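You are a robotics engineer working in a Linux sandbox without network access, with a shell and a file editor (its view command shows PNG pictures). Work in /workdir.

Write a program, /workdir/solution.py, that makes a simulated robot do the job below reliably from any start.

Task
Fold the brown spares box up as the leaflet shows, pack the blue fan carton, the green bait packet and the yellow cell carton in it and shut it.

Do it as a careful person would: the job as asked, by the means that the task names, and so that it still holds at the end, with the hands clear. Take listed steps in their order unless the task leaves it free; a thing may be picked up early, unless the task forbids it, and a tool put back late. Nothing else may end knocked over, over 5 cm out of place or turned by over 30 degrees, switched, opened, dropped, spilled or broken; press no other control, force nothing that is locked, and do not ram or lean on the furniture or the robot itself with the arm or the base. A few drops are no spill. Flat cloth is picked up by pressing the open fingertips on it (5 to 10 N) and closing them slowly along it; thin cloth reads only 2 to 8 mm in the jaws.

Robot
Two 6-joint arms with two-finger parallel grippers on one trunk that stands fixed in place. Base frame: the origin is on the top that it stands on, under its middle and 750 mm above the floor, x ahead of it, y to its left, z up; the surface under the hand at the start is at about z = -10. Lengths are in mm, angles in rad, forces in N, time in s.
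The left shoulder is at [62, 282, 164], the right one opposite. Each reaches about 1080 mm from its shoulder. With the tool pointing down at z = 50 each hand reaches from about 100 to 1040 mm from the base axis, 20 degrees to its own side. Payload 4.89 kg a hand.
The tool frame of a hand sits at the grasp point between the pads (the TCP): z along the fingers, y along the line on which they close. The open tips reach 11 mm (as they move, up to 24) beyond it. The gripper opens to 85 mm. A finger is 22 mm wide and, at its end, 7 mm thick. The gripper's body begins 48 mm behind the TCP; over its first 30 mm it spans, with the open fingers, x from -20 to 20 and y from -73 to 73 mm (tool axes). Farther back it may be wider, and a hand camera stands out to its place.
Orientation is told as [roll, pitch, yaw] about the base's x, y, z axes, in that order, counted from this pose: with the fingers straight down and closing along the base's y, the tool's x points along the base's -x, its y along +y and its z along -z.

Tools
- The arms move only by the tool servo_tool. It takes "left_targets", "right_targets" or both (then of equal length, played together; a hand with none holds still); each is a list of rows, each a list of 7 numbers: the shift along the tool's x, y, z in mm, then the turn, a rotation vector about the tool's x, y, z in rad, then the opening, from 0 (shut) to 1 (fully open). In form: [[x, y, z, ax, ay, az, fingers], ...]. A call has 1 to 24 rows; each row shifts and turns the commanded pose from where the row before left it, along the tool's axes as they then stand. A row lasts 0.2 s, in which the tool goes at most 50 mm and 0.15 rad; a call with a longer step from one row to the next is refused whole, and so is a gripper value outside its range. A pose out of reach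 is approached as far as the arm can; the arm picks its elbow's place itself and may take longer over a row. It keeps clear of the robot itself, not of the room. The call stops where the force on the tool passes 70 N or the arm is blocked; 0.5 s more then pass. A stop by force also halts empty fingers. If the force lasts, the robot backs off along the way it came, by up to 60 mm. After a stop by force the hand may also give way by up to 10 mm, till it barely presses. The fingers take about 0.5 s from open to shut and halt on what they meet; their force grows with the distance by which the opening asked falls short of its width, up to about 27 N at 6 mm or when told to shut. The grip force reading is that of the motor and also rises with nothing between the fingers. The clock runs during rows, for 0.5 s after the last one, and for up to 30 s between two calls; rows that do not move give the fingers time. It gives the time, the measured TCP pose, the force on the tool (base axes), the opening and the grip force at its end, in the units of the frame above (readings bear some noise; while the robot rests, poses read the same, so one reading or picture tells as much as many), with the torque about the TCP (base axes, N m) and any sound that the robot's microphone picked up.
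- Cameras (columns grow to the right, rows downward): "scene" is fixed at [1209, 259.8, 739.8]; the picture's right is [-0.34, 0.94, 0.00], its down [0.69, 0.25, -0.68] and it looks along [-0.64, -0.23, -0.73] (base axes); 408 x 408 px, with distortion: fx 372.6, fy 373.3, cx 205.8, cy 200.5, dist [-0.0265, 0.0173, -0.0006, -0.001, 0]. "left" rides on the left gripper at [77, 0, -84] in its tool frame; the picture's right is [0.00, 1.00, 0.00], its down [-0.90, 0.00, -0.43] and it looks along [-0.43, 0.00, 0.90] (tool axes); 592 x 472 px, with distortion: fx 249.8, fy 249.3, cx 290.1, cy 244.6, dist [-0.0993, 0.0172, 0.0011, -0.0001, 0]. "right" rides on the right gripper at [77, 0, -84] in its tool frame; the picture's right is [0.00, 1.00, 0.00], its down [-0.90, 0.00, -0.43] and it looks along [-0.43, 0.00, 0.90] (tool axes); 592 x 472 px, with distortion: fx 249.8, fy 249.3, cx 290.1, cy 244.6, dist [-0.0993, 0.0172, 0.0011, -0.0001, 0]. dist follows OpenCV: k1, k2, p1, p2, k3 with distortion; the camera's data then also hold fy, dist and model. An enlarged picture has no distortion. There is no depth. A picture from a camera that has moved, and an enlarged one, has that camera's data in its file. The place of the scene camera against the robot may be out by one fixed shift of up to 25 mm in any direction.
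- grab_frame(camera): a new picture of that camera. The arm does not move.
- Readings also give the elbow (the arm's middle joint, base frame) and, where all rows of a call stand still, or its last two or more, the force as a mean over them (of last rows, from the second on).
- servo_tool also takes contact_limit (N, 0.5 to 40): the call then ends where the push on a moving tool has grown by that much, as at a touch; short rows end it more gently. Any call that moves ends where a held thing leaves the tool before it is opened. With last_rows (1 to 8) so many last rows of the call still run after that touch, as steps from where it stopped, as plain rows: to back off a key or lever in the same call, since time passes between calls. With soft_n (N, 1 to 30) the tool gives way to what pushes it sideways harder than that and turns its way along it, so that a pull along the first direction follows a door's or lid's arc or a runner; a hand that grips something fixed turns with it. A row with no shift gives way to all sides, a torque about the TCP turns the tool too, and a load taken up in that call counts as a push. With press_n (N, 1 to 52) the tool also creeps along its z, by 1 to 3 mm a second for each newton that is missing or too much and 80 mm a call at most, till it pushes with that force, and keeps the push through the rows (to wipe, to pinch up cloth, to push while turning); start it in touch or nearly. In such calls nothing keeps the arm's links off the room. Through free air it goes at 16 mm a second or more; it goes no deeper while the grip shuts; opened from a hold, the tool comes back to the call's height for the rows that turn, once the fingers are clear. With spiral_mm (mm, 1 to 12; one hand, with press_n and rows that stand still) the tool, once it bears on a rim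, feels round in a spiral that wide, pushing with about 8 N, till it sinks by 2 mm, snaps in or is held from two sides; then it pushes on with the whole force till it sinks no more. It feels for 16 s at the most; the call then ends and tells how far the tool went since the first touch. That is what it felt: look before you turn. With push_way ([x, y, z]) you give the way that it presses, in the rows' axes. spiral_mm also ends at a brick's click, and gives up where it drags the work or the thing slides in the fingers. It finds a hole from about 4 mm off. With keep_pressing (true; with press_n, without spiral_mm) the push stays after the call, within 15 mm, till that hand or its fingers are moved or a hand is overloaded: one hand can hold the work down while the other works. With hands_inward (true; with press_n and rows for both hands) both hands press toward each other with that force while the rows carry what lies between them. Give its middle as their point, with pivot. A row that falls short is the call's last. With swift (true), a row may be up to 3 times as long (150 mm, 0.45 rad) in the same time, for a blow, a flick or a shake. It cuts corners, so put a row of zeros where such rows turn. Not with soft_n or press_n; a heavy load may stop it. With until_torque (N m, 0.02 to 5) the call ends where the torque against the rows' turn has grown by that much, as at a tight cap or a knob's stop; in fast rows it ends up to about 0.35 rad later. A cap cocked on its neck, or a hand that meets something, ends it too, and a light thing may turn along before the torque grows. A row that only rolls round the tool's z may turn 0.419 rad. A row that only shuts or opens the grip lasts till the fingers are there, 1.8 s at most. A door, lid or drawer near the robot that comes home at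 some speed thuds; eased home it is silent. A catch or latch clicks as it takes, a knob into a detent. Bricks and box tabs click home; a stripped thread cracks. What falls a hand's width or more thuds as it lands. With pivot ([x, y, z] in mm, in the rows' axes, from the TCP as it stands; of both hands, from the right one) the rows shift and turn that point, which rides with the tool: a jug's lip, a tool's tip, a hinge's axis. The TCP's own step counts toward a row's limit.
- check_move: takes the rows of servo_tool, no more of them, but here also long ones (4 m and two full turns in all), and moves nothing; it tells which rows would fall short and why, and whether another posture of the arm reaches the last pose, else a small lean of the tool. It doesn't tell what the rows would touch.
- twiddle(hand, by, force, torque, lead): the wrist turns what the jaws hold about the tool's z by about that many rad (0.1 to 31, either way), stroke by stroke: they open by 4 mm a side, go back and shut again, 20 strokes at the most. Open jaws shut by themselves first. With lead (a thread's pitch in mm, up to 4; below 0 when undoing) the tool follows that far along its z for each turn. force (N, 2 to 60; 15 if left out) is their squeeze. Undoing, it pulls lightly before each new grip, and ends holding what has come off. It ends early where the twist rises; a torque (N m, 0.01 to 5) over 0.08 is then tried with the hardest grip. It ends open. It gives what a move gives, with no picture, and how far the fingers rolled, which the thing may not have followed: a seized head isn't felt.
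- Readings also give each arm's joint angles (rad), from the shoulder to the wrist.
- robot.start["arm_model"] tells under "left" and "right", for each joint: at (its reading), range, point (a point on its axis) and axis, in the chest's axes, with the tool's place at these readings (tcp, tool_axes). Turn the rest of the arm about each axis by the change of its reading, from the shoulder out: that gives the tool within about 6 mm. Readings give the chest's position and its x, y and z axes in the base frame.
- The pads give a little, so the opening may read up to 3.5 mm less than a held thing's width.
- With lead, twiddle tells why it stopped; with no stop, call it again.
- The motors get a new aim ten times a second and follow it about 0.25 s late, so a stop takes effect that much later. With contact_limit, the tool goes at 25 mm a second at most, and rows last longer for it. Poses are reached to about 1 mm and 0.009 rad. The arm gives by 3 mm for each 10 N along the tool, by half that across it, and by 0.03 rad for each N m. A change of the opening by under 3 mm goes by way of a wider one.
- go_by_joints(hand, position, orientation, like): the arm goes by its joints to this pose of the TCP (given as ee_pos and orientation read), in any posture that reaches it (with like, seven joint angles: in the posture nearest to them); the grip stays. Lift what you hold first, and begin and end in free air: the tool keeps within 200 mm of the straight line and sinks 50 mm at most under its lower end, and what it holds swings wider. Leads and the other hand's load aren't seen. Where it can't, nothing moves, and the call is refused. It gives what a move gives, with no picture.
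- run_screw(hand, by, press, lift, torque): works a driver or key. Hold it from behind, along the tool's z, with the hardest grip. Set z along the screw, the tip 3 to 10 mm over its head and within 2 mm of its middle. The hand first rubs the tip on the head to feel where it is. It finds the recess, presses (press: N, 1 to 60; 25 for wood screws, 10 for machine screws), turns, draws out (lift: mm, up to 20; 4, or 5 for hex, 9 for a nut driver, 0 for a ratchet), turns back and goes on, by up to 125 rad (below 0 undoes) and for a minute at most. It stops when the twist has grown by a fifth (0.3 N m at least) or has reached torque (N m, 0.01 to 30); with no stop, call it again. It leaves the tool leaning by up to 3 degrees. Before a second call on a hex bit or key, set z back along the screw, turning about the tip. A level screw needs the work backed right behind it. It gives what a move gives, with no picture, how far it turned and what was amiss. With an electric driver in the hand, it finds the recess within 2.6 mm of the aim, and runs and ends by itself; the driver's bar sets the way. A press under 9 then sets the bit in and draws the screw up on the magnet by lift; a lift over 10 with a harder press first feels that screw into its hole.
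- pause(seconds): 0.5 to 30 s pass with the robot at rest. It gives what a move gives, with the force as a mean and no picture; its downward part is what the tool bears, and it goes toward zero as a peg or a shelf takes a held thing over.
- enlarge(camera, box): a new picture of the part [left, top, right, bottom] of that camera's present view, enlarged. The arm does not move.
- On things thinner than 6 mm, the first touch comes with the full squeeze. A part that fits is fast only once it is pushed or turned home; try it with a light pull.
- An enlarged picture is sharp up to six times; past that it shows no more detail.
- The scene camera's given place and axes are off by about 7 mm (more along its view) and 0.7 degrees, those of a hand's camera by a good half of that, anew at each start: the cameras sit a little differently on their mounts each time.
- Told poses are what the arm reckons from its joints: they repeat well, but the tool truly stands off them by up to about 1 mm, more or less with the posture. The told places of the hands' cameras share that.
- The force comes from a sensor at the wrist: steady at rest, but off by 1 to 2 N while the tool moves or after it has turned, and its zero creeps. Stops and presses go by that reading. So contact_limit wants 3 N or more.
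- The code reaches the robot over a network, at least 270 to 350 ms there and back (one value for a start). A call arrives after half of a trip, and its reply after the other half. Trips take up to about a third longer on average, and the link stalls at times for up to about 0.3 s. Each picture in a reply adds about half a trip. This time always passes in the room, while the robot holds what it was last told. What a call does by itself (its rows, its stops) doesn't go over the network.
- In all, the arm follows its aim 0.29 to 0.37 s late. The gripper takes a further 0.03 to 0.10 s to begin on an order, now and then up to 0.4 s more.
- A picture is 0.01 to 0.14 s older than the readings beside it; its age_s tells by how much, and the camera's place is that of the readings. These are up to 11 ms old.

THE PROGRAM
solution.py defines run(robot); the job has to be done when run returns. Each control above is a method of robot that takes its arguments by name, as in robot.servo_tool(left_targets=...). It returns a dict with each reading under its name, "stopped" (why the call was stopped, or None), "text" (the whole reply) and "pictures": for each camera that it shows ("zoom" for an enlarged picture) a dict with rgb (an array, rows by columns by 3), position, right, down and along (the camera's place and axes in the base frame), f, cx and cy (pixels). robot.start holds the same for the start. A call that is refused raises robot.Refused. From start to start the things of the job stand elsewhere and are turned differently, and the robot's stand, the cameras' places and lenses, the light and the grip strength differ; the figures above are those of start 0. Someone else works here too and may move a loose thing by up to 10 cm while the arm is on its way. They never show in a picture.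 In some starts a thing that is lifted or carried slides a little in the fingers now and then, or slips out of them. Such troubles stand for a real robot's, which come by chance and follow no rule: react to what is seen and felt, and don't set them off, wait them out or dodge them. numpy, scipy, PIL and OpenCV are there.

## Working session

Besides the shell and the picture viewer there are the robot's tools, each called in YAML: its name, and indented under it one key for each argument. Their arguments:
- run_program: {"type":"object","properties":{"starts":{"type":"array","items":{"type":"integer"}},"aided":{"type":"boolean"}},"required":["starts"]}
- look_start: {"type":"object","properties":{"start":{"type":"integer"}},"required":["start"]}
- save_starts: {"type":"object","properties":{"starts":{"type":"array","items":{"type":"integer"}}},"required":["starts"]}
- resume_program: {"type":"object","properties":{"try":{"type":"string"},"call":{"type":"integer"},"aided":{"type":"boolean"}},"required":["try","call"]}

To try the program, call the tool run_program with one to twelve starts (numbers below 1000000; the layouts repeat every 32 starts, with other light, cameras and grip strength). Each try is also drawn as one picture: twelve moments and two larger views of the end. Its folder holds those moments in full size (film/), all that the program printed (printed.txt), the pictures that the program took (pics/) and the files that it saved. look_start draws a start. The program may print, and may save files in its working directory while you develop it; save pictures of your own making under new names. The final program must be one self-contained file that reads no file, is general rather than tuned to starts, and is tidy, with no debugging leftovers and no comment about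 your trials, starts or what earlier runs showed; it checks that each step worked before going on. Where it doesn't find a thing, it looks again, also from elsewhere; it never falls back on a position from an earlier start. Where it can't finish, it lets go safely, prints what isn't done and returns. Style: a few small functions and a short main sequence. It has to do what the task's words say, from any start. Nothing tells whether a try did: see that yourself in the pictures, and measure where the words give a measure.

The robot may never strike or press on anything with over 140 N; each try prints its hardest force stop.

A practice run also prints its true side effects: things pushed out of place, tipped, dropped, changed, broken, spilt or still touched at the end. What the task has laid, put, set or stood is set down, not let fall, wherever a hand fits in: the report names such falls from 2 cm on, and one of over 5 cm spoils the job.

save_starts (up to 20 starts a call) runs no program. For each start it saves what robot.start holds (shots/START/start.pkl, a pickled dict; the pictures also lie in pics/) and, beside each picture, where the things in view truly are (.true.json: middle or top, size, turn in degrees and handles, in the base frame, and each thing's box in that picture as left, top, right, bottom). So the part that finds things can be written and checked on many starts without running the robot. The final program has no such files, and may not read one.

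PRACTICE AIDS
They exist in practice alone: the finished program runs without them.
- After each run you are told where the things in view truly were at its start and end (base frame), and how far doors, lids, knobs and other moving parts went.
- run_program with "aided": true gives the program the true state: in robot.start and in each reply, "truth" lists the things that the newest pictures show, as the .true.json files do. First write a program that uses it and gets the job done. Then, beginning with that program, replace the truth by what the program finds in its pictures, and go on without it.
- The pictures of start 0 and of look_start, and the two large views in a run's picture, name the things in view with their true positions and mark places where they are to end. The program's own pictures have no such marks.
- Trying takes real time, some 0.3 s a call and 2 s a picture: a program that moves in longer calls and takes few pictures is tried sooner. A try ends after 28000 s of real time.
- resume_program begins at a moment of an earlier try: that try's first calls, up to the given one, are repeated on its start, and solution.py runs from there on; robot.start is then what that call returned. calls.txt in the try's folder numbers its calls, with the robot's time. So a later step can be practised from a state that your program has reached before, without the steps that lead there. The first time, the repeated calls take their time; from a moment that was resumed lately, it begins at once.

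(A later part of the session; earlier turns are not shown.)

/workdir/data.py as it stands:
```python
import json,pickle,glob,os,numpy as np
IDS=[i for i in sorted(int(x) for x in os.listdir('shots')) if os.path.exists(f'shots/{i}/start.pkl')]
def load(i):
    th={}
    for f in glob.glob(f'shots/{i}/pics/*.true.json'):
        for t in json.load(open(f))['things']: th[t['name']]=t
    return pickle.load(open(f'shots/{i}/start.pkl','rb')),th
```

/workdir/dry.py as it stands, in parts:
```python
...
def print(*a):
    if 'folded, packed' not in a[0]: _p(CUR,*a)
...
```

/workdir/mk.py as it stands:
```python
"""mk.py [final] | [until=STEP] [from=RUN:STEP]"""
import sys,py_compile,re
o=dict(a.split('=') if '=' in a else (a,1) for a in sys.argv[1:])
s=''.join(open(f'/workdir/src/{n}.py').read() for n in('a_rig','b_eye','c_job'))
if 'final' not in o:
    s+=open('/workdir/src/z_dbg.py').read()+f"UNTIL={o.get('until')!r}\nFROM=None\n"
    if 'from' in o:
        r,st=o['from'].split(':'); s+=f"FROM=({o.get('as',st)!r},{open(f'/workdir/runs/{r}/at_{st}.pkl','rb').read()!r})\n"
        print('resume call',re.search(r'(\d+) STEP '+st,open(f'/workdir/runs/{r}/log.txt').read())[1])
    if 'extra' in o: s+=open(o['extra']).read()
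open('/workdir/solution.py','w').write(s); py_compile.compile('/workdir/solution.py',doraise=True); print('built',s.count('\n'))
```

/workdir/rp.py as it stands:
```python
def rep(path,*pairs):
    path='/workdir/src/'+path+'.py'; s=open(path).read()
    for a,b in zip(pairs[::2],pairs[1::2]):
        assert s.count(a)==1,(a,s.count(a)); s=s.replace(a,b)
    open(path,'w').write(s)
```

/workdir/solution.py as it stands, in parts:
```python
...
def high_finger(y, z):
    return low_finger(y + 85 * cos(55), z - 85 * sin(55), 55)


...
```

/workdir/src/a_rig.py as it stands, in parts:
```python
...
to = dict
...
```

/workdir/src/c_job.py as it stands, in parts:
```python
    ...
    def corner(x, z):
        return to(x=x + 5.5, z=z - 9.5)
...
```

```bash
cd /workdir && python - <<'E'
from rp import rep
rep('c_job',"corner(200, 80), to(z=200), step=15)","corner(200, 80), to(y=50, z=200), step=15)")
E
python dry.py 0 | head -8; echo; python dry.py 5 | head -20; for r in 1042 1057 1044 1092 1036; do echo == $r; grep -c . runs/071_start$r/log.txt; grep -E "STEP" runs/071_start$r/log.txt | awk '{printf "%s:%s ",$3,$1}'; echo; done
```

```text
[]
   17 (L8) j6   59 (L9) j5  67 l fold_second_side/crease/turn_ear [898. 133.  70.  70.   8.  21.   0.]
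   17 (L10) j6  103 (L10) j5  42 l shut_lid/bend_lid_over [824. 389. 185. 160.  19.  52.  85.]
   20 (L10) j6   23 (L10) j5  40 l raise_back_wall/swing_lid_up [826. 395.  60.  70.  21.  56.   0.]
   20 (L8) j6   25 (L17) j5  66 l fold_first_side/fold_side/crease/fold_over/lift_edge [940. 202.  75.  29.  -4.  -2.   0.]
   21 (L21) j6  108 (L10) j5  67 l fold_second_side/fold_side/crease/fold_over/lift_edge [906.  89.   8. 160.  -2.   1.   0.]
   21 (L8) j6   26 (L17) j5  90 l fold_first_side/fold_side/crease/fold_over [916. 189.  80.  29.   0.   0.   0.]
   21 (L8) j6   26 (L17) j5  66 l fold_first_side/fold_side/crease/view_box/view_from/hover [916. 189.  80.  29.   0.   0.   0.]

[]
  -10 (L7) j6  102 (L14) j5  40 l shut_lid/bend_lid_over [844. 390. 185. 158.  21.  51.  85.]
    1 (L20) j6   22 (L17) j5  38 l raise_back_wall/swing_lid_up [839. 389.  60.  68.  23.  56.   0.]
    5 (L21) j6   55 (L20) j5  67 l fold_second_side/crease/turn_ear [909. 125.  70.  70.   8.  21.   0.]
   12 (L21) j6  108 (L24) j5  67 l fold_second_side/fold_side/crease/fold_over/lift_edge [913.  84.   8. 160.  -2.   1.   0.]
   14 (L19) j6   64 (L8) j5  90 l fold_lid_edges/crease/fold_over [908. 139.  80. 157.   0.   0.   0.]
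   14 (L19) j6   64 (L8) j5  67 l fold_lid_edges/crease/view_box/view_from/hover [908. 139.  80. 157.   0.   0.   0.]
   16 (L19) j6   63 (L8) j5  67 l fold_lid_edges/crease/fold_over/lift_edge [926. 132.   8. 157.  -2.   1.   0.]
   18 (L21) j6  163 (L20) j5  90 l fold_second_side/fold_side/crease/fold_over [887.  93.  80. 160.   0.   0.   0.]
   18 (L21) j6  108 (L24) j5  67 l fold_second_side/fold_side/crease/view_box/view_from/hover [887.  93.  80. 160.   0.   0.   0.]
   20 (L20) j6   22 (L17) j5  46 l tip_back/rock/look/view_box/view_from/hover [787. 395. 200.  68.  23.  56.   0.]
   20 (L8) j6   26 (L17) j5  66 l fold_first_side/fold_side/crease/fold_over/lift_edge [942. 209.   8.  28.  -2.  -1.   0.]
   21 (L8) j6   26 (L17) j5  90 l fold_first_side/fold_side/crease/fold_over [918. 196.  80.  28.   0.   0.   0.]
   21 (L8) j6   26 (L17) j5  66 l fold_first_side/fold_side/crease/view_box/view_from/hover [918. 196.  80.  28.   0.   0.   0.]
   31 (L21) j6   40 (L29) j5  71 r fold_front/crease/turn_ear [874.  31.  70. 248. -13.   1.   0.]
   35 (L8) j6   90 (L28) j5  66 l turn_blank/pinch [888. 166. 106. 116.   0.   0.  45.]
   45 (L18) j6   57 (L26) j5  67 l raise_back_wall/crease/turn_ear [865. 126.  70.  69.   8.  20.   0.]
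   45 (L10) j6   32 (L10) j5  66 r lay_out/survey/view_from/hover [720.  30. 270. 180.   0.   0.  85.]
   57 (L8) j6    5 (L8) j5  70 l lay_out/drag_to_berth [829. -33.  80.   0. -10.   0.   0.]
   57 (L8) j6   13 (L27) j5  84 l lay_out/drag_to_berth/press [829. -33.  80.   0. -10.   0.   0.]
== 1042
342
lay_out:0 fold_first_side:36 turn_blank:52 fold_second_side:69 fold_front:99 raise_back_wall:159 tip_back:202 fold_lid_edges:218 stand_up:250 pack_items:265 shut_lid:335 
== 1057
330
lay_out:0 fold_first_side:36 turn_blank:52 fold_second_side:69 fold_front:99 raise_back_wall:148 tip_back:191 fold_lid_edges:207 stand_up:239 pack_items:254 shut_lid:322 
== 1044
331
lay_out:0 fold_first_side:37 turn_blank:51 fold_second_side:69 fold_front:99 raise_back_wall:149 tip_back:192 fold_lid_edges:208 stand_up:240 pack_items:255 shut_lid:322 
== 1092
326
lay_out:0 fold_first_side:28 turn_blank:44 fold_second_side:62 fold_front:92 raise_back_wall:143 tip_back:186 fold_lid_edges:202 stand_up:234 pack_items:249 shut_lid:318 
== 1036
310
lay_out:0 fold_first_side:28 turn_blank:43 fold_second_side:61 fold_front:91 raise_back_wall:141 tip_back:184 fold_lid_edges:200 stand_up:232 pack_items:247 shut_lid:302 
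```

```bash
cd /workdir && cat sm.py | head -30; python sm.py 071 | cut -c1-260
```

```text
"""sm.py RUN: summary of looks and bends"""
import sys,re,glob,numpy as np
for d in sorted(glob.glob(f'runs/{sys.argv[1]}*')):
    L=open(d+'/log.txt').read().split('\n'); o=[];b=[]
    for l in L:
        if ' LOOK ' in l or ' SURVEY ' in l:
            e=np.array(re.search(r'err \[(.*?)\]',l)[1].split(),float); q=list(map(float,l.split(' q ')[1].split('[')[0].split()))
            if np.hypot(*e[:2])>3 or abs(e[2])>1.5 or max(q or [0])<.19 or len(q)>2: o.append(f'{l.split()[0]}:{e[0]:.0f},{e[1]:.0f},{e[2]:.0f}/{max(q or [0])*100:.0f}'+'*'*(len(q)//2-1))
        if ' BEND ' in l: w=l.split(); b.append(f"{w[-4][0]}{w[-3]}/{w[-1].split('.')[0]}".replace('/None',''))
    print(d[5:],'|',*o,'|',*b)
071_start1003 | 46:-1,1,-0/38 97:-0,-1,0/30* 141:-0,-0,0/30* 182:-1,0,0/31* 186:0,2,0/31* 198:-7,-16,-0/32* 200:-7,-16,-0/32 233:-8,-16,-0/29** 245:1,2,-0/31* | s89/88 s87/89 e61/61 e61/61 e81/78 e79/77 e93/92 e93/93 w97/97 w103/97 f55/55
071_start1005 | 47:0,-0,0/34 97:0,-1,-0/30* 141:0,-1,-0/28* 182:2,0,-0/29* 186:3,2,-0/29* 198:-6,-18,0/30* 200:-6,-18,0/30 233:-5,-17,0/28** 245:3,0,-0/29* | s89/89 s89/87 e59/61 e59/60 e79/79 e79/78 e95/94 e91/90 w97/97 w99/99 f55/55
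071_start1035 | 46:0,1,0/34 97:-0,-0,-0/34* 141:-0,1,-1/34* 185:2,-0,-0/32* 211:2,2,-0/30* 223:-5,-15,0/26* 225:-5,-15,0/27 258:-6,-15,-0/29** 270:2,3,0/28* 289:3,1,-0/27 305:3,1,-0/27 362:3,-1,-1/30 | s97/88 s89/89 e61/59 e59/60 e79/78 e81/79 e91/91 e87/89 w9
071_start1036 | 47:0,1,0/36 98:-0,-1,-0/30* 143:0,-1,1/33* 184:1,-0,0/32* 188:3,2,0/30* 200:-6,-16,0/29* 202:-6,-16,0/32 235:-6,-16,-0/27** 247:2,3,0/31* | s89/88 s87/89 e61/60 e61/60 e79/77 e79/78 e93/91 e93/91 w99/97 w99/98 f59/54
071_start1037 | 47:-1,1,-0/34 97:-1,-0,-0/26* 143:-2,0,-0/26* 184:-0,1,-0/27* 188:0,3,-0/29* 200:-7,-16,-0/31* 202:-7,-16,-0/31 235:-7,-16,-0/29** 247:0,3,-0/29* | s87/88 s89/86 e61/58 e59/59 e79/77 e81/79 e91/91 e93/93 w97/96 w97/97 f55/54
071_start1042 | 13:-1,-1,0/18 56:-1,-1,-0/29 106:-1,-1,0/34* 161:1,-1,0/35* 167:-0,-0,-0/18 202:-1,0,-0/31* 206:1,1,-0/25* 218:-7,-17,-0/25* 220:-8,-17,-1/24 253:-7,-17,-0/23** 265:2,1,-0/27* 318:-3,1,0/23 | s89/87 s89/88 e59/63 e61/62 e79/77 e79/77 e93/93 e91
071_start1044 | 55:1,-1,-0/38 106:0,-1,-0/26* 151:0,-0,-0/28* 192:2,-1,0/25* 196:2,0,-0/31* 208:-6,-18,0/32* 210:-6,-17,0/33 243:-6,-17,-0/30** 255:2,1,-0/30* | s87/89 s89/91 e61/60 e59/60 e79/79 e79/78 e95/93 e91/90 w97/98 w99/99 f55/54
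071_start1057 | 56:-1,1,-0/39 106:-0,0,-0/36* 150:-1,-0,-1/35* 191:-0,2,-0/32* 195:1,3,-0/29* 207:-8,-15,-1/27* 209:-8,-15,-1/29 242:-7,-16,-1/28** 254:1,2,-0/28* | s89/88 s89/88 e59/59 e61/60 e79/78 e79/79 e91/91 e91/91 w95/97 w101/98 f55/55
071_start1074 | 56:2,1,0/37 106:0,0,0/31* 152:1,-0,0/31* 158:3,1,0/21 193:3,1,-0/30* 197:4,2,-0/27* 209:-5,-16,-0/26* 211:-5,-15,-0/27 244:-4,-16,-0/26** 256:4,3,0/27* 259:3,1,-0/25 276:3,1,0/24 336:3,0,0/31 | s87/87 s89/88 e59/59 e59/59 e81/79 e79/78 e95/93 e
071_start1089 | 56:-0,-1,-0/39 106:0,-1,0/31* 151:-0,-1,-0/30* 195:1,-1,-0/24* | s89/88 s89/87 e61/61 e61/61 e79/78 e79/78 e93/92 e91/91
071_start1091 | 54:0,1,-0/38 104:0,-0,0/26* 149:-0,1,0/30* 190:1,1,0/27* 194:2,2,0/28* 206:-5,-16,-0/30* 208:-6,-16,-0/30 241:-6,-16,-0/27** 253:2,2,-0/29* | s89/87 s89/87 e59/60 e59/59 e81/79 e81/79 e93/93 e91/90 w97/97 w99/97 f55/54
071_start1092 | 48:1,-1,0/33 99:1,-0,-0/32* 145:1,-1,0/31* 186:1,1,-0/26* 190:2,2,-0/27* 202:-5,-17,-0/28* 204:-5,-17,-0/28 237:-6,-16,-0/29** 249:3,1,-0/29* | s89/86 s89/89 e61/61 e61/61 e79/79 e79/78 e93/93 e91/90 w97/97 w99/97 f55/54
```

```bash
cd /workdir && for r in 1042 1092; do echo == $r; awk '/STEP pack_items/,/STEP shut_lid/' runs/071_start$r/log.txt | grep -E "SPOT|!|carry|set_down|PRINT|LOOK" | grep -v None | cut -c1-170; done; awk '/STEP fold_front/,/STEP raise_back/' runs/071_start1042/log.txt | tail -42 | cut -c1-130
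```

```text
== 1042
268 LOOK 35 [731.5 129.7 -20. ] err [ 0.5 -0.3 -0. ] q 0.25 0.25
268 SPOT blu [464.7  47.4 -13.1] (54, 54, 18) 0.9 box [-222.5 -168.6] err [-8.3 -2.6]
268 SPOT gre [450.5 -39.4 171.8] (40, 56, 17) 0.9 box [-206.2 -255. ] err [-9.5 -5.4]
270 SPOT blu [472.1  48.7  77.3] (54, 54, 18) 0.8 box [-216.  -164.9] err [-0.9 -1.3]
272 SPOT blu [472.2  48.8 -12.9] (54, 54, 18) 0.8 box [-215.9 -164.7] err [-0.8 -1.2]
  ! 274 ['stopped in row 16 (left hand): the force on the tool changed by as much as was asked; the commanded pose now l']
274 SPOT blu [472.2  48.7  77.1] (54, 54, 18) 0.8 box [-215.9 -164.8] err [-0.8 -1.3]
278 carry l(-32.3 -16.2 71.4) g53 F2 blu=(696,127,67,160,0)
  ! 279 ['stopped in row 24 (left hand): the force on the tool changed by as much as was asked; the commanded pose now l']
280 set_down l(-32.8 -16.1 5.6) g58 F3
281 set_down l(-32.5 -16.6 55.2) g58 F1
284 LOOK 38 [730.7 129.6 -20. ] err [-0.3 -0.4 -0. ] q 0.23 0.23
284 SPOT blu [695.7 126.9  71.4] (54, 54, 18) 1.0 box [-31.9 -14.5] err [-0.3 -0.1]
284 SPOT gre [450.6 -39.2  -8. ] (40, 56, 17) 0.9 box [-205.3 -254.5] err [-9.4 -5.2]
286 SPOT gre [459.4 -35.5 171.9] (40, 56, 17) 0.7 box [-198.3 -248.1] err [-0.6 -1.5]
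288 SPOT gre [459.2 -35.3 171.7] (40, 56, 17) 0.7 box [-198.5 -247.9] err [-0.8 -1.3]
  ! 290 ['stopped in row 17 (left hand): the force on the tool changed by as much as was asked; the commanded pose now l']
290 SPOT gre [459.2 -35.3 171.7] (40, 56, 17) 0.7 box [-198.6 -248. ] err [-0.8 -1.3]
294 carry l(28.7 26.7 72.8) g56 F4 gre=(767,145,69,69,0)
  ! 295 ['stopped in row 24 (left hand): the force on the tool changed by as much as was asked; the commanded pose now l']
296 set_down l(29.7 26.3 4.7) g60 F5
297 set_down l(28.7 27.1 54.1) g60 F1
300 LOOK 41 [729.6 130.  -19.8] err [-1.4  0.   0.2] q 0.22 0.22
300 SPOT blu [696.4 126.9 159. ] (54, 54, 18) 0.9 box [-30.2 -14.2] err [ 0.4 -0.1]
300 SPOT gre [767.5 143.9  68.3] (40, 56, 17) 1.0 box [30.9 25.9] err [-0.5 -1.1]
303 SPOT yel [ 447.5 -116.9   -5.8] (38, 46, 20) 2.8 box [-181.7 -328. ] err [1.5 1.1]
306 SPOT yel [ 445.7 -119.3   -5.3] (38, 46, 20) 1.1 box [-182.5 -330.8] err [-0.3 -1.3]
308 SPOT yel [ 445.8 -119.    -5.4] (38, 46, 20) 1.0 box [-182.5 -330.6] err [-0.2 -1. ]
  ! 310 ['stopped in row 17 (left hand): the force on the tool changed by as much as was asked; the commanded pose now l']
310 SPOT yel [ 445.8 -119.    -5.4] (38, 46, 20) 1.0 box [-182.5 -330.6] err [-0.2 -1. ]
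  ! 314 ['stopped in row 17 (left hand): the held thing left the tool; the commanded pose is now the measured one']
315 carry l(36.2 -23.3 69.2) g8 F4 yel=(655,-34,0,95,0)
318 LOOK 45 [727.9 130.9 -19.7] err [-3.1  0.9  0.3] q 0.23 0.23
318 SPOT blu [696.4 127.  158.8] (54, 54, 18) 0.9 box [-28.4 -14.3] err [0.4 0. ]
318 SPOT gre [767.4 144.   68.2] (40, 56, 17) 0.9 box [32.8 25.6] err [-0.6 -1. ]
318 SPOT yel [654.3 -33.3  95. ] (38, 46, 20) 1.4 box [ -14.  -179.5] err [-0.7  0.7]
321 SPOT yel [653.3 -29.   94.4] (38, 46, 20) 1.9 box [ -16.4 -175.7] err [-1.7  5. ]
323 SPOT yel [653.1 -29.2  94.2] (38, 46, 20) 1.8 box [ -16.5 -176. ] err [-1.9  4.8]
325 SPOT yel [653.6 -35.5  94.2] (38, 46, 20) 1.1 box [ -13.9 -181.7] err [-1.4 -1.5]
329 carry l(37.0 -20.0 58.8) g46 F2 yel=(757,101,56,71,0)
  ! 330 ['stopped in row 19 (left hand): the force on the tool changed by as much as was asked; the commanded pose now l']
331 set_down l(37.2 -20.3 5.8) g51 F1 blu=(692,129,2,159,0)
332 set_down l(36.7 -20.3 56.3) g51 F1
335 LOOK 48 [733.6 128.8 -20.4] err [ 2.6 -1.2 -0.4] q 0.22 0.23
335 SPOT blu [692.7 128.8 158.7] (54, 54, 18) 0.9 box [-38.3 -14.3] err [ 0.7 -0.2]
335 SPOT gre [767.6 143.7  67.9] (40, 56, 17) 1.0 box [26.7 25.8] err [-0.4 -1.3]
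335 SPOT yel [757.  101.2  73.2] (38, 46, 20) 1.2 box [ 31.5 -17.7] err [-0.   0.2]
== 1092
252 LOOK 34 [731.6 129.9 -20.5] err [ 0.6  0.9 -0.5] q 0.26 0.26
252 SPOT blu [435.   -1.5  85.4] (54, 54, 18) 0.5 box [-232.  -226.7] err [-9.  -3.5]
252 SPOT gre [350.4   1.9  86. ] (40, 56, 17) 2.6 box [-312.5 -253.1] err [-8.6 -2.1]
255 SPOT blu [444.7   1.6  85.7] (54, 54, 18) 0.7 box [-224.  -220.4] err [ 0.7 -0.4]
257 SPOT blu [444.4   1.7  85.7] (54, 54, 18) 0.6 box [-224.3 -220.4] err [ 0.4 -0.3]
  ! 259 ['stopped in row 16 (left hand): the force on the tool changed by as much as was asked; the commanded pose now l']
259 SPOT blu [444.4   1.8  85.7] (54, 54, 18) 0.6 box [-224.4 -220.4] err [ 0.4 -0.2]
263 carry l(-33.6 -15.7 71.0) g53 F1 blu=(695,127,67,70,0)
  ! 264 ['stopped in row 24 (left hand): the force on the tool changed by as much as was asked; the commanded pose now l']
265 set_down l(-33.3 -15.3 5.6) g58 F4
266 set_down l(-33.6 -15.3 54.7) g58 F1
269 LOOK 37 [729.5 129.7 -20.3] err [-0.5  0.7 -0.3] q 0.27 0.27
269 SPOT blu [694.6 127.6 158.8] (54, 54, 18) 0.7 box [-32.1 -14.1] err [ 0.6 -0.4]
269 SPOT gre [348.7   1.1  86.6] (40, 56, 17) 2.2 box [-312.6 -252.7] err [-10.3  -2.9]
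272 SPOT gre [359.6   2.7  89.2] (40, 56, 17) 0.6 box [-303.  -247.4] err [ 0.6 -1.3]
274 SPOT gre [359.6   2.7  88.8] (40, 56, 17) 0.6 box [-303.  -247.3] err [ 0.6 -1.3]
  ! 276 ['stopped in row 16 (left hand): the force on the tool changed by as much as was asked; the commanded pose now l']
276 SPOT gre [359.6   2.7  88.8] (40, 56, 17) 0.6 box [-303.  -247.3] err [ 0.6 -1.3]
280 carry l(28.3 27.2 72.5) g55 F1 gre=(766,147,68,70,0)
  ! 281 ['stopped in row 24 (left hand): the force on the tool changed by as much as was asked; the commanded pose now l']
282 set_down l(28.6 26.9 4.4) g59 F1
283 set_down l(28.5 26.8 54.5) g60 F0
286 LOOK 40 [730.4 129.8 -20.5] err [ 0.4  0.8 -0.5] q 0.26 0.26
286 SPOT blu [695.  127.9  68.7] (54, 54, 18) 0.7 box [-32.5 -14.1] err [ 1.  -0.1]
286 SPOT gre [766.9 146.2  71.6] (40, 56, 17) 0.7 box [28.4 28.2] err [0.9 0.2]
289 SPOT yel [274.4   4.5  92.8] (38, 46, 20) 1.2 box [-383.1 -277.3] err [ 0.4 -0.5]
291 SPOT yel [274.7   4.1  92.4] (38, 46, 20) 0.8 box [-382.7 -277.6] err [ 0.7 -0.9]
  ! 293 ['stopped in row 16 (left hand): the force on the tool changed by as much as was asked; the commanded pose now l']
293 SPOT yel [274.7   4.   92.4] (38, 46, 20) 0.8 box [-382.7 -277.7] err [ 0.7 -1. ]
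  ! 297 ['stopped in row 16 (left hand): the held thing left the tool; the commanded pose is now the measured one']
298 carry l(36.6 -20.1 69.6) g9 F1 yel=(549,0,0,78,0)
301 LOOK 43 [730.4 129.6 -20.7] err [ 0.4  0.6 -0.7] q 0.26 0.26
301 SPOT blu [694.9 127.5 159.1] (54, 54, 18) 0.7 box [-32.4 -14.4] err [ 0.9 -0.5]
301 SPOT gre [766.9 146.1  69. ] (40, 56, 17) 0.7 box [28.4 28.3] err [0.9 0.1]
301 SPOT yel [551.2   0.4  78. ] (38, 46, 20) 1.1 box [-122.  -184.1] err [2.2 0.4]
304 SPOT yel [551.3   4.4  77.8] (38, 46, 20) 1.5 box [-123.4 -180.3] err [2.3 4.4]
306 SPOT yel [551.5   4.8  77.8] (38, 46, 20) 1.5 box [-123.4 -179.9] err [2.5 4.8]
308 SPOT yel [549.9  -1.4  77.9] (38, 46, 20) 0.8 box [-122.6 -186.3] err [ 0.9 -1.4]
312 carry l(36.3 -20.0 59.0) g46 F1 yel=(758,99,56,70,1)
  ! 313 ['stopped in row 19 (left hand): the force on the tool changed by as much as was asked; the commanded pose now l']
314 set_down l(36.4 -20.5 6.1) g51 F2
315 set_down l(36.5 -20.3 56.4) g51 F1
318 LOOK 46 [730.1 129.8 -20.7] err [ 0.1  0.8 -0.7] q 0.26 0.26
318 SPOT blu [695.1 127.9 158.7] (54, 54, 18) 0.8 box [-32.1 -14.2] err [ 1.1 -0.1]
318 SPOT gre [766.9 145.6  71.6] (40, 56, 17) 0.8 box [28.8 27.8] err [ 0.9 -0.4]
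318 SPOT yel [757.8  99.1  71.4] (38, 46, 20) 0.8 box [ 36.7 -19. ] err [0.8 0.1]
111 turn_ear r(64.3 -93.5 69.2) g0 F2 rfe=78
113 hover r(697.3 47.3 179.7) g85 F6
114 BEND right front ear 79 true 77.6
116 turn_ear r(-123.8 -48.2 7.9) g0 F4
117 turn_ear r(-46.8 -40.5 7.9) g0 F5 lfe=134
119 turn_ear r(-64.7 -93.1 69.8) g0 F4 lfe=78
121 hover r(697.8 48.5 179.5) g85 F5
122 BEND left front ear 79 true 77.6
124 lift_edge r(112.7 0.4 8.3) g0 F4 box=(728,129,-20,0)
125 lift_edge r(104.0 1.2 -0.3) g0 F20
127 lift_edge r(78.1 -0.0 48.5) g0 F5 iw=-2 wt=11
128 roll_front_over r(108.3 0.2 1.9) g0 F4
131 roll_front_over r(-22.3 0.3 48.4) g0 F12 iw=8 rfe=92 wt=87 fw=86 lfe=93 box=(728,131,-20,0)
132 squeeze_front r(0.8 -39.3 46.6) g0 F5 iw=6 rfe=90 wt=89 fw=90 rs=90 lfe=90 ls=89
133 squeeze_front r(0.4 -44.4 47.0) g18 F5 wt=97 fw=77
134 squeeze_front r(-0.1 -57.7 46.3) g48 F5 iw=8
135 squeeze_front r(0.1 -58.5 39.7) g49 F5
136 squeeze_front r(0.1 -45.2 39.3) g35 F2 wt=93 fw=86
  ! 137 ['stopped in row 3 (right hand): the held thing left the tool; the commanded pose is now the measured one']
138 squeeze_front r(0.4 -45.5 34.3) g35 F5 iw=14 wt=98 fw=88
139 squeeze_front r(0.0 -47.1 27.9) g33 F5 iw=30
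140 squeeze_front r(-0.3 -49.3 22.0) g28 F5 iw=46
141 squeeze_front r(-0.5 -56.2 19.2) g9 F12 iw=110 wt=70 fw=90 bw=2
142 lock_front r(-0.5 -56.2 19.2) g9 F9
  ! 143 ['heard: click, click', 'stopped in row 13 (right hand): the held thing left the tool; the commanded pose is now the measu
  ! 144 ['stopped in row 5 (right hand): the held thing left the tool; the commanded pose is now the measured one']
  ! 145 ['stopped in row 5 (right hand): the held thing left the tool; the commanded pose is now the measured one']
  ! 146 ['stopped in row 5 (right hand): the held thing left the tool; the commanded pose is now the measured one']
  ! 147 ['stopped in row 5 (right hand): the held thing left the tool; the commanded pose is now the measured one']
  ! 148 ['stopped in row 5 (right hand): the held thing left the tool; the commanded pose is now the measured one']
  ! 149 ['stopped in row 5 (right hand): the held thing left the tool; the commanded pose is now the measured one']
  ! 150 ['stopped in row 5 (right hand): the held thing left the tool; the commanded pose is now the measured one']
  ! 151 ['stopped in row 5 (right hand): the held thing left the tool; the commanded pose is now the measured one']
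  ! 152 ['stopped in row 5 (right hand): the held thing left the tool; the commanded pose is now the measured one']
  ! 153 ['stopped in row 5 (right hand): the held thing left the tool; the commanded pose is now the measured one']
154 lock_front r(-0.7 -57.4 2.6) g9 F16 iw=98 wt=82 box=(728,129,-20,0)
155 lock_front r(0.2 -58.7 8.0) g30 F2
156 lock_front r(0.1 -58.8 58.2) g0 F2
157 lock_front r(0.4 -58.5 47.5) g0 F22 iw=95 wt=84
158 lock_front r(0.1 -58.8 70.4) g0 F2
159 fold_front l(-3.6 129.2 108.4) g0 F4 bw=0 box=(724,130,-20,0)
159 STEP raise_back_wall 508 791
```

```bash
cd /workdir && python - <<'E'
import glob,collections,re
C=collections.Counter(); n=0; slips=[]
for f in sorted(glob.glob('runs/0[567]*/log.txt')):
    if int(f[5:8])<56: continue
    n+=1;k=0
    for l in open(f):
        if 'left the tool' in l: k+=1
        elif not l.startswith('  !'):
            if k:
                C[l.split()[1],k]+=1
                if l.split()[1] in('carry','pick','set_down'): slips.append(f[5:-8])
            k=0
print(n,sorted(C.items())); print(slips)
E
for r in 1057 1044; do echo == $r; awk '/STEP pack_items/,/STEP shut_lid/' runs/071_start$r/log.txt | grep -E "SPOT|!|carry|set_down|PRINT" | grep -v -E "None|changed by" | cut -c1-120; done
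```

```text
76 [(('carry', 1), 6), (('lock_front', 1), 2), (('lock_front', 5), 1), (('lock_front', 7), 1), (('lock_front', 11), 1), (('squeeze_front', 1), 60), (('squeeze_front', 2), 8)]
['063_start40', '071_start1035', '071_start1042', '071_start1044', '071_start1057', '071_start1092']
== 1057
257 SPOT gre [354.1  34.4 118.2] (40, 56, 17) 0.7 box [-321.3 -222.1] err [-10.9  -0.6]
257 SPOT yel [431.6  75.7 122.8] (38, 46, 20) 0.8 box [-263.2 -156.3] err [-8.4  0.7]
260 SPOT blu [289.6  -4.1 115.1] (54, 54, 18) 0.7 box [-368.3 -280.9] err [-0.4  1.9]
263 SPOT blu [290.1  -4.4 114.6] (54, 54, 18) 0.5 box [-367.7 -281. ] err [0.1 1.6]
265 SPOT blu [290.   -4.5  24.6] (54, 54, 18) 0.5 box [-367.8 -281.1] err [-0.   1.5]
269 carry l(-33.0 -15.6 73.2) g53 F3 blu=(696,127,69,160,1)
271 set_down l(-33.3 -16.3 6.3) g58 F5
272 set_down l(-33.8 -16.2 55.2) g58 F1
275 SPOT blu [695.8 127.9  71. ] (54, 54, 18) 0.7 box [-34.5 -15.2] err [-0.2  0.9]
275 SPOT gre [354.1  34.7 118.4] (40, 56, 17) 0.7 box [-320.9 -223.6] err [-10.9  -0.3]
275 SPOT yel [431.7  75.8 122.5] (38, 46, 20) 0.8 box [-263.  -157.6] err [-8.3  0.8]
277 SPOT gre [365.5  35.5 117.7] (40, 56, 17) 1.0 box [-310.6 -218.8] err [0.5 0.5]
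279 SPOT gre [365.5  35.6 117.6] (40, 56, 17) 0.8 box [-310.7 -218.7] err [0.5 0.6]
281 SPOT gre [365.5  35.6 117.6] (40, 56, 17) 0.9 box [-310.7 -218.6] err [0.5 0.6]
285 carry l(26.9 29.2 73.1) g55 F1 gre=(769,147,68,-110,0)
287 set_down l(27.2 28.7 4.3) g60 F1
288 set_down l(27.6 28.5 54.9) g60 F1
291 SPOT blu [696.2 127.7 159. ] (54, 54, 18) 0.5 box [-34.5 -15. ] err [0.2 0.7]
291 SPOT gre [768.6 147.1  68.7] (40, 56, 17) 0.7 box [26.5 28.5] err [-0.4  1.1]
291 SPOT yel [431.9  75.8 122.5] (38, 46, 20) 0.9 box [-264.  -156.1] err [-8.1  0.8]
293 SPOT yel [440.2  76.  121.8] (38, 46, 20) 1.1 box [-256.3 -153. ] err [0.2 1. ]
295 SPOT yel [440.3  75.8 122.1] (38, 46, 20) 1.0 box [-256.1 -153.2] err [0.3 0.8]
297 SPOT yel [440.3  75.9 122.1] (38, 46, 20) 1.0 box [-256.2 -153.1] err [0.3 0.9]
  ! 301 ['stopped in row 11 (left hand): the held thing left the tool; the commanded pose is now the measured one']
302 carry l(34.5 -20.3 69.9) g7 F1 yel=(564,40,0,-81,0)
305 SPOT blu [696.3 127.7 158.9] (54, 54, 18) 0.6 box [-33.5 -15.1] err [0.3 0.7]
305 SPOT gre [768.6 146.9  71. ] (40, 56, 17) 0.7 box [27.5 28.3] err [-0.4  0.9]
305 SPOT yel [565.8  42.2  96.3] (38, 46, 20) 1.0 box [-125.7 -141. ] err [1.8 2.2]
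308 SPOT yel [564.3  46.9  97.8] (38, 46, 20) 1.4 box [-128.7 -137.2] err [0.3 6.9]
310 SPOT yel [563.9  47.1  98.1] (38, 46, 20) 1.5 box [-129.2 -137.1] err [-0.1  7.1]
312 SPOT yel [564.6  40.3  98.2] (38, 46, 20) 0.7 box [-126.1 -143.1] err [0.6 0.3]
316 carry l(36.3 -19.8 59.3) g46 F1 yel=(760,98,53,-110,0)
318 set_down l(36.6 -20.0 8.6) g51 F0
319 set_down l(36.7 -20.0 59.6) g51 F0
322 SPOT blu [696.3 127.5  70.9] (54, 54, 18) 0.6 box [-32.9 -15. ] err [0.3 0.5]
322 SPOT gre [768.5 146.4  68.2] (40, 56, 17) 0.7 box [28.1 28. ] err [-0.5  0.4]
322 SPOT yel [759.4  98.8  71.4] (38, 46, 20) 0.7 box [ 36.2 -19.8] err [-0.6  0.8]
== 1044
258 SPOT blu [432.3  63.4 111.9] (54, 54, 18) 0.6 box [-257.9 -165. ] err [-8.7 -1.6]
258 SPOT gre [353.   26.9 115.1] (40, 56, 17) 0.6 box [-319.8 -226.4] err [-10.   -3.1]
260 SPOT blu [441.6  64.3  21.4] (54, 54, 18) 0.7 box [-249.4 -160.9] err [ 0.6 -0.7]
262 SPOT blu [440.9  64.8  21.6] (54, 54, 18) 0.8 box [-250.2 -160.6] err [-0.1 -0.2]
264 SPOT blu [440.7  64.7  21.6] (54, 54, 18) 0.8 box [-250.4 -160.8] err [-0.3 -0.3]
268 carry l(-32.9 -15.9 71.5) g53 F4 blu=(694,125,67,-20,0)
270 set_down l(-33.0 -16.2 5.7) g58 F4
271 set_down l(-33.4 -16.3 54.9) g57 F1
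274 SPOT blu [694.1 125.1  69. ] (54, 54, 18) 0.7 box [-33.  -17.1] err [1.1 0.1]
274 SPOT gre [352.9  27.1 115. ] (40, 56, 17) 0.7 box [-319.3 -227. ] err [-10.1  -2.9]
276 SPOT gre [364.3  29.4 114.3] (40, 56, 17) 0.8 box [-309.5 -220.9] err [ 1.3 -0.6]
278 SPOT gre [364.4  29.5 114.6] (40, 56, 17) 0.7 box [-309.4 -220.7] err [ 1.4 -0.5]
280 SPOT gre [364.4  29.6 114.6] (40, 56, 17) 0.7 box [-309.4 -220.7] err [ 1.4 -0.4]
  ! 284 ['stopped in row 14 (left hand): the held thing left the tool; the commanded pose is now the measured one']
285 carry l(28.4 25.3 70.3) g8 F1 gre=(587,11,-1,86,0)
288 SPOT blu [693.8 125.1  69. ] (54, 54, 18) 0.8 box [-32.3 -17.2] err [0.8 0.1]
288 SPOT gre [589.   11.3  84.9] (40, 56, 17) 1.2 box [ -91.7 -160.1] err [2.  0.3]
291 SPOT gre [589.4  15.9  85.8] (40, 56, 17) 1.6 box [ -92.9 -155.7] err [2.4 4.9]
293 SPOT gre [589.2  16.5  85.6] (40, 56, 17) 1.7 box [ -93.3 -155.2] err [2.2 5.5]
295 SPOT gre [588.4   9.8  85.7] (40, 56, 17) 0.8 box [ -91.7 -161.6] err [ 1.4 -1.2]
299 carry l(28.1 26.8 60.8) g55 F1 gre=(766,147,56,70,0)
301 set_down l(28.6 26.4 5.0) g60 F2
302 set_down l(27.9 26.9 54.7) g60 F1
305 SPOT blu [694.1 125.3 159.1] (54, 54, 18) 0.7 box [-31.7 -16.8] err [1.1 0.3]
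305 SPOT gre [766.7 146.1  69.1] (40, 56, 17) 0.7 box [29.3 27.7] err [0.7 0.1]
308 SPOT yel [286.2  -6.  118.3] (38, 46, 20) 1.2 box [-369.5 -280.5] err [ 0.2 -1. ]
310 SPOT yel [287.1  -5.9 117.2] (38, 46, 20) 1.1 box [-368.7 -280.1] err [ 1.1 -0.9]
312 SPOT yel [287.   -5.8 117.2] (38, 46, 20) 1.1 box [-368.8 -280. ] err [ 1.  -0.8]
316 carry l(36.9 -18.8 69.7) g46 F1 yel=(758,101,66,70,0)
318 set_down l(36.5 -19.3 6.2) g51 F0
319 set_down l(36.3 -19.3 56.8) g51 F1
322 SPOT blu [694.2 124.8 159.1] (54, 54, 18) 0.7 box [-33.1 -17.2] err [ 1.2 -0.2]
322 SPOT gre [766.9 145.5  68.8] (40, 56, 17) 0.8 box [28.  27.3] err [ 0.9 -0.5]
322 SPOT yel [757.7 100.2  72.4] (38, 46, 20) 0.9 box [ 35.  -18.4] err [0.7 0.2]
```

```bash
cd /workdir && python - <<'E'
from rp import rep
rep('c_job',"""to(corner(215, 70), y=0, spin=0, lean_x=60, lean_y=0, gap=0), corner(212, -15), corner(190, -48), corner(143, -48))""",
"""to(corner(215, 70), y=25, spin=0, lean_x=60, lean_y=0, gap=0), corner(212, -15),
                 to(corner(190, -48), y=0), corner(143, -48))""",
"to(high_finger(190, 220), x=0, spin=180, lean_x=0, gap=85), high_finger(190, 90))","to(high_finger(190, 220), x=-30, spin=180, lean_x=0, gap=85), to(high_finger(190, 90), x=0))")
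rep('a_rig',"""        while max(map(len, paths.values())) > 1:
""","""        for _ in range(25):
""","""            if lost:
                length = max(map(len, paths.values()))
                paths = {hand: [*np.linspace(np.r_[here[hand][:6], aim[6]], aim, 5), *paths.get(hand, [aim] * length)]
                         for hand, aim in self.aim.items()}
""","""            length = max(map(len, paths.values()))
            if lost:
                paths = {hand: [*np.linspace(np.r_[here[hand][:6], aim[6]], aim, 5), *paths.get(hand, [aim] * length)]
                         for hand, aim in self.aim.items()}
            elif length == 1:
                return
        self.aim = here
""")
E
python dry.py 0 | head -14; python mk.py final; mkdir -p old/v67; cp src/*.py old/v67/; cp solution.py old/v67/solution_final.py; md5sum solution.py; python -m pyflakes solution.py 2>&1 | head
```

```text
[]
   17 (L8) j6   59 (L9) j5  67 l fold_second_side/crease/turn_ear [898. 133.  70.  70.   8.  21.   0.]
   20 (L8) j6   25 (L17) j5  66 l fold_first_side/fold_side/crease/fold_over/lift_edge [940. 202.  75.  29.  -4.  -2.   0.]
   21 (L21) j6  108 (L10) j5  67 l fold_second_side/fold_side/crease/fold_over/lift_edge [906.  89.   8. 160.  -2.   1.   0.]
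   21 (L8) j6   26 (L17) j5  90 l fold_first_side/fold_side/crease/fold_over [916. 189.  80.  29.   0.   0.   0.]
   21 (L8) j6   26 (L17) j5  66 l fold_first_side/fold_side/crease/view_box/view_from/hover [916. 189.  80.  29.   0.   0.   0.]
   25 (L10) j6   67 (L10) j5  90 l fold_lid_edges/crease/fold_over [901. 155.  80. 160.   0.   0.   0.]
   25 (L10) j6   67 (L10) j5  68 l fold_lid_edges/crease/view_box/view_from/hover [901. 155.  80. 160.   0.   0.   0.]
   26 (L21) j6  166 (L8) j5  90 l fold_second_side/fold_side/crease/fold_over [880.  99.  80. 160.   0.   0.   0.]
   26 (L21) j6  108 (L10) j5  67 l fold_second_side/fold_side/crease/view_box/view_from/hover [880.  99.  80. 160.   0.   0.   0.]
   27 (L10) j6   23 (L10) j5  40 l raise_back_wall/swing_lid_up [821. 381.  70.  70.  21.  56.   0.]
   28 (L10) j6   67 (L10) j5  67 l fold_lid_edges/crease/fold_over/lift_edge [919. 148.   8. 160.  -2.   1.   0.]
   33 (L8) j6   41 (L30) j5  71 r fold_front/crease/turn_ear [865.  42.  70. 250. -13.   0.   0.]
   37 (L8) j6   89 (L28) j5  66 l turn_blank/pinch [886. 165. 106. 119.   0.   0.  45.]
built 915
1d63798cb428dfb40ed806a97514eee8  solution.py
python3.13: No module named pyflakes
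```

run_program:
  starts: [112,113,114,115,116,117,118,119,120,121,122,123]
  aided: false

```text
start 112: the program ran to its end; ended at 1044 s after 331 calls; force stops 0; side effects: none; picture: runs/072_start112/film.png
truly, at the start (base frame, mm): brown spares box middle [632.0, -118.0, -8.0], turned -84.0 degrees; blue fan carton middle [278.0, -32.0, 11.0], turned -76.0 degrees; brown spares box inside top [633.0, -118.0, -7.0], turned -84.0 degrees; green bait packet middle [359.0, -7.0, 11.0], turned -73.0 degrees; yellow cell carton middle [440.0, 18.0, 12.0], turned -69.0 degrees; brown spares box right front ear middle [557.0, -231.0, -8.0], turned to -0.0 degrees (shut 90.0, open 0.0); box leaflet middle [740.0, -359.0, 123.0], turned -169.0 degrees; brown spares box right side middle [643.0, -222.0, -8.0], turned to -0.0 degrees (shut 90.0, open 0.0); brown spares box inner wall middle [497.0, -133.0, -8.0], turned to 0.0 degrees (shut 90.0, open 0.0); brown spares box wall top middle [522.0, -130.0, -8.0], turned to -0.0 degrees (shut 90.0, open 0.0); brown spares box front wall middle [548.0, -127.0, -8.0], turned to -0.0 degrees (shut 90.0, open 0.0); brown spares box left side middle [620.0, -14.0, -8.0], turned to -0.0 degrees (shut 90.0, open 0.0); brown spares box left front ear middle [534.0, -24.0, -8.0], turned to -0.0 degrees (shut 90.0, open 0.0); brown spares box left back ear middle [703.0, -6.0, -8.0], turned to 0.0 degrees (shut 90.0, open 0.0); brown spares box right back ear middle [726.0, -212.0, -8.0], turned to 0.0 degrees (shut 90.0, open 0.0); narrow parts board middle [359.0, -7.0, -4.0], turned -73.0 degrees
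truly, at the end (base frame, mm): brown spares box middle [729.0, 125.0, -8.0], turned -19.0 degrees; blue fan carton middle [693.0, 122.0, 2.0], turned 161.0 degrees; brown spares box inside top [729.0, 127.0, -7.0], turned -19.0 degrees; green bait packet middle [765.0, 145.0, 2.0], turned -108.0 degrees; yellow cell carton middle [756.0, 96.0, 3.0], turned -109.0 degrees; brown spares box back wall middle [750.0, 184.0, 14.0], turned to 87.2 degrees (shut 90.0, open 0.0); brown spares box lid middle [731.0, 132.0, 37.0], turned to 92.3 degrees (shut 90.0, open 0.0); brown spares box right back ear middle [801.0, 162.0, 14.0], turned to 89.4 degrees (shut 90.0, open 0.0); brown spares box left back ear middle [695.0, 199.0, 14.0], turned to 89.4 degrees (shut 90.0, open 0.0); brown spares box right lid wing middle [801.0, 104.0, 21.0], turned to 95.9 degrees (shut 90.0, open 0.0); brown spares box left lid wing middle [659.0, 154.0, 21.0], turned to 96.5 degrees (shut 90.0, open 0.0); brown spares box right side middle [806.0, 98.0, 14.0], turned to 89.7 degrees (shut 90.0, open 0.0); brown spares box left side middle [652.0, 152.0, 14.0], turned to 89.7 degrees (shut 90.0, open 0.0); brown spares box wall top middle [709.0, 70.0, 37.0], turned to 85.5 degrees (shut 90.0, open 0.0); brown spares box lid flap middle [712.0, 78.0, 19.0], turned to 87.0 degrees (shut 90.0, open 0.0); brown spares box inner wall middle [711.0, 73.0, 15.0], turned to 93.7 degrees (shut 90.0, open 0.0)
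truly, parts that move: brown spares box right front ear turns from 90 (shut) to 0 (open) degrees: -0 at the start, -40.1 to 135.4 on the way, 89.6 at the end; brown spares box right side turns from 90 (shut) to 0 (open) degrees: -0 at the start, -0 to 149.5 on the way, 89.7 at the end; brown spares box inner wall turns from 90 (shut) to 0 (open) degrees: 0 at the start, -1.5 to 109.4 on the way, 93.7 at the end; brown spares box wall top turns from 90 (shut) to 0 (open) degrees: -0 at the start, -0 to 98.7 on the way, 85.5 at the end; brown spares box front wall turns from 90 (shut) to 0 (open) degrees: -0 at the start, -0.1 to 90.6 on the way, 89.4 at the end; brown spares box left side turns from 90 (shut) to 0 (open) degrees: -0 at the start, -0 to 149.8 on the way, 89.7 at the end; brown spares box left front ear turns from 90 (shut) to 0 (open) degrees: -0 at the start, -41.8 to 136.4 on the way, 89.6 at the end; brown spares box left back ear turns from 90 (shut) to 0 (open) degrees: 0 at the start, -41.7 to 156 on the way, 89.4 at the end
The box is folded, packed and shut.

start 113: the program ran to its end; ended at 1018 s after 326 calls; force stops 0; side effects: none; picture: runs/072_start113/film.png
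truly, at the start (base frame, mm): brown spares box middle [696.0, 58.0, -8.0], turned 22.0 degrees; blue fan carton middle [469.0, -35.0, 11.0], turned 89.0 degrees; brown spares box inside top [695.0, 59.0, -7.0], turned 22.0 degrees; green bait packet middle [384.0, -39.0, 11.0], turned 93.0 degrees; yellow cell carton middle [300.0, -43.0, 12.0], turned 96.0 degrees; box leaflet middle [640.0, -366.0, 123.0], turned -168.0 degrees; brown spares box lid flap middle [605.0, 277.0, -8.0], turned to -0.0 degrees (shut 90.0, open 0.0); brown spares box right lid wing middle [719.0, 247.0, -8.0], turned to 0.0 degrees (shut 90.0, open 0.0); brown spares box lid middle [633.0, 208.0, -8.0], turned to -0.0 degrees (shut 90.0, open 0.0); brown spares box right back ear middle [760.0, 175.0, -8.0], turned to 0.0 degrees (shut 90.0, open 0.0); brown spares box left lid wing middle [546.0, 175.0, -8.0], turned to 0.0 degrees (shut 90.0, open 0.0); brown spares box back wall middle [664.0, 135.0, -8.0], turned to -0.0 degrees (shut 90.0, open 0.0); brown spares box left front ear middle [633.0, -62.0, -8.0], turned to -0.0 degrees (shut 90.0, open 0.0); brown spares box inner wall middle [748.0, -68.0, -8.0], turned to 0.0 degrees (shut 90.0, open 0.0); brown spares box wall top middle [738.0, -44.0, -8.0], turned to 0.0 degrees (shut 90.0, open 0.0); brown spares box left back ear middle [568.0, 95.0, -8.0], turned to 0.0 degrees (shut 90.0, open 0.0)
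truly, at the end (base frame, mm): brown spares box middle [731.0, 125.0, -8.0], turned -19.0 degrees; blue fan carton middle [694.0, 123.0, 2.0], turned 69.0 degrees; brown spares box inside top [731.0, 127.0, -7.0], turned -19.0 degrees; green bait packet middle [766.0, 143.0, 2.0], turned 70.0 degrees; yellow cell carton middle [761.0, 95.0, 3.0], turned 71.0 degrees; brown spares box back wall middle [752.0, 185.0, 14.0], turned to 87.2 degrees (shut 90.0, open 0.0); brown spares box lid middle [733.0, 132.0, 37.0], turned to 92.3 degrees (shut 90.0, open 0.0); brown spares box right back ear middle [803.0, 162.0, 14.0], turned to 89.3 degrees (shut 90.0, open 0.0); brown spares box left back ear middle [697.0, 199.0, 14.0], turned to 89.4 degrees (shut 90.0, open 0.0); brown spares box right lid wing middle [803.0, 104.0, 21.0], turned to 96.5 degrees (shut 90.0, open 0.0); brown spares box left lid wing middle [662.0, 154.0, 21.0], turned to 97.6 degrees (shut 90.0, open 0.0); brown spares box right side middle [808.0, 98.0, 14.0], turned to 89.5 degrees (shut 90.0, open 0.0); brown spares box left side middle [654.0, 153.0, 14.0], turned to 89.9 degrees (shut 90.0, open 0.0); brown spares box wall top middle [711.0, 70.0, 37.0], turned to 84.8 degrees (shut 90.0, open 0.0); brown spares box lid flap middle [714.0, 78.0, 19.0], turned to 86.8 degrees (shut 90.0, open 0.0); brown spares box inner wall middle [713.0, 74.0, 15.0], turned to 94.5 degrees (shut 90.0, open 0.0)
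truly, parts that move: brown spares box lid flap turns from 90 (shut) to 0 (open) degrees: -0 at the start, -0 to 103.1 on the way, 86.8 at the end; brown spares box right lid wing turns from 90 (shut) to 0 (open) degrees: 0 at the start, 0 to 163.2 on the way, 96.5 at the end; brown spares box lid turns from 90 (shut) to 0 (open) degrees: -0 at the start, -0.5 to 92.4 on the way, 92.3 at the end; brown spares box right back ear turns from 90 (shut) to 0 (open) degrees: 0 at the start, -29.6 to 159.8 on the way, 89.3 at the end; brown spares box left lid wing turns from 90 (shut) to 0 (open) degrees: 0 at the start, 0 to 164.9 on the way, 97.6 at the end; brown spares box back wall turns from 90 (shut) to 0 (open) degrees: -0 at the start, -0.4 to 90.6 on the way, 87.2 at the end; brown spares box left front ear turns from 90 (shut) to 0 (open) degrees: -0 at the start, -51.1 to 134.9 on the way, 89.6 at the end; brown spares box inner wall turns from 90 (shut) to 0 (open) degrees: 0 at the start, -1.5 to 109.4 on the way, 94.5 at the end
The box is folded, packed and shut.

start 114: the program ran to its end; ended at 1046 s after 335 calls; force stops 0; side effects: none; picture: runs/072_start114/film.png
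truly, at the start (base frame, mm): brown spares box middle [798.0, 29.0, -8.0], turned -151.0 degrees; blue fan carton middle [473.0, 50.0, 11.0], turned 168.0 degrees; brown spares box inside top [798.0, 27.0, -7.0], turned -151.0 degrees; green bait packet middle [460.0, -34.0, 11.0], turned 171.0 degrees; yellow cell carton middle [446.0, -118.0, 12.0], turned 174.0 degrees; box leaflet middle [634.0, -366.0, 123.0], turned 179.0 degrees; brown spares box right lid wing middle [798.0, -162.0, -8.0], turned to 0.0 degrees (shut 90.0, open 0.0); brown spares box right back ear middle [748.0, -95.0, -8.0], turned to 0.0 degrees (shut 90.0, open 0.0); brown spares box right side middle [707.0, -22.0, -8.0], turned to -0.0 degrees (shut 90.0, open 0.0); narrow parts board middle [460.0, -34.0, -4.0], turned 171.0 degrees; brown spares box right front ear middle [664.0, 53.0, -8.0], turned to -0.0 degrees (shut 90.0, open 0.0); brown spares box inner wall middle [731.0, 147.0, -8.0], turned to 0.0 degrees (shut 90.0, open 0.0); brown spares box lid middle [878.0, -113.0, -8.0], turned to -0.0 degrees (shut 90.0, open 0.0); brown spares box wall top middle [744.0, 125.0, -8.0], turned to -0.0 degrees (shut 90.0, open 0.0); brown spares box back wall middle [839.0, -45.0, -8.0], turned to -0.0 degrees (shut 90.0, open 0.0); brown spares box lid flap middle [914.0, -178.0, -8.0], turned to 0.0 degrees (shut 90.0, open 0.0)
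truly, at the end (base frame, mm): brown spares box middle [730.0, 125.0, -8.0], turned -20.0 degrees; blue fan carton middle [693.0, 122.0, 2.0], turned 69.0 degrees; brown spares box inside top [731.0, 127.0, -7.0], turned -20.0 degrees; green bait packet middle [765.0, 140.0, 2.0], turned 69.0 degrees; yellow cell carton middle [757.0, 93.0, 3.0], turned 70.0 degrees; brown spares box back wall middle [752.0, 184.0, 14.0], turned to 87.2 degrees (shut 90.0, open 0.0); brown spares box lid middle [733.0, 132.0, 37.0], turned to 92.4 degrees (shut 90.0, open 0.0); brown spares box left back ear middle [698.0, 200.0, 14.0], turned to 89.3 degrees (shut 90.0, open 0.0); brown spares box right back ear middle [803.0, 161.0, 14.0], turned to 89.4 degrees (shut 90.0, open 0.0); brown spares box left lid wing middle [662.0, 155.0, 21.0], turned to 97.3 degrees (shut 90.0, open 0.0); brown spares box right lid wing middle [802.0, 104.0, 21.0], turned to 96.7 degrees (shut 90.0, open 0.0); brown spares box left side middle [654.0, 154.0, 14.0], turned to 89.5 degrees (shut 90.0, open 0.0); brown spares box right side middle [807.0, 97.0, 14.0], turned to 89.6 degrees (shut 90.0, open 0.0); brown spares box wall top middle [710.0, 70.0, 37.0], turned to 85.5 degrees (shut 90.0, open 0.0); narrow parts board middle [460.0, -34.0, -4.0], turned 171.0 degrees; brown spares box lid flap middle [713.0, 78.0, 19.0], turned to 87.0 degrees (shut 90.0, open 0.0)
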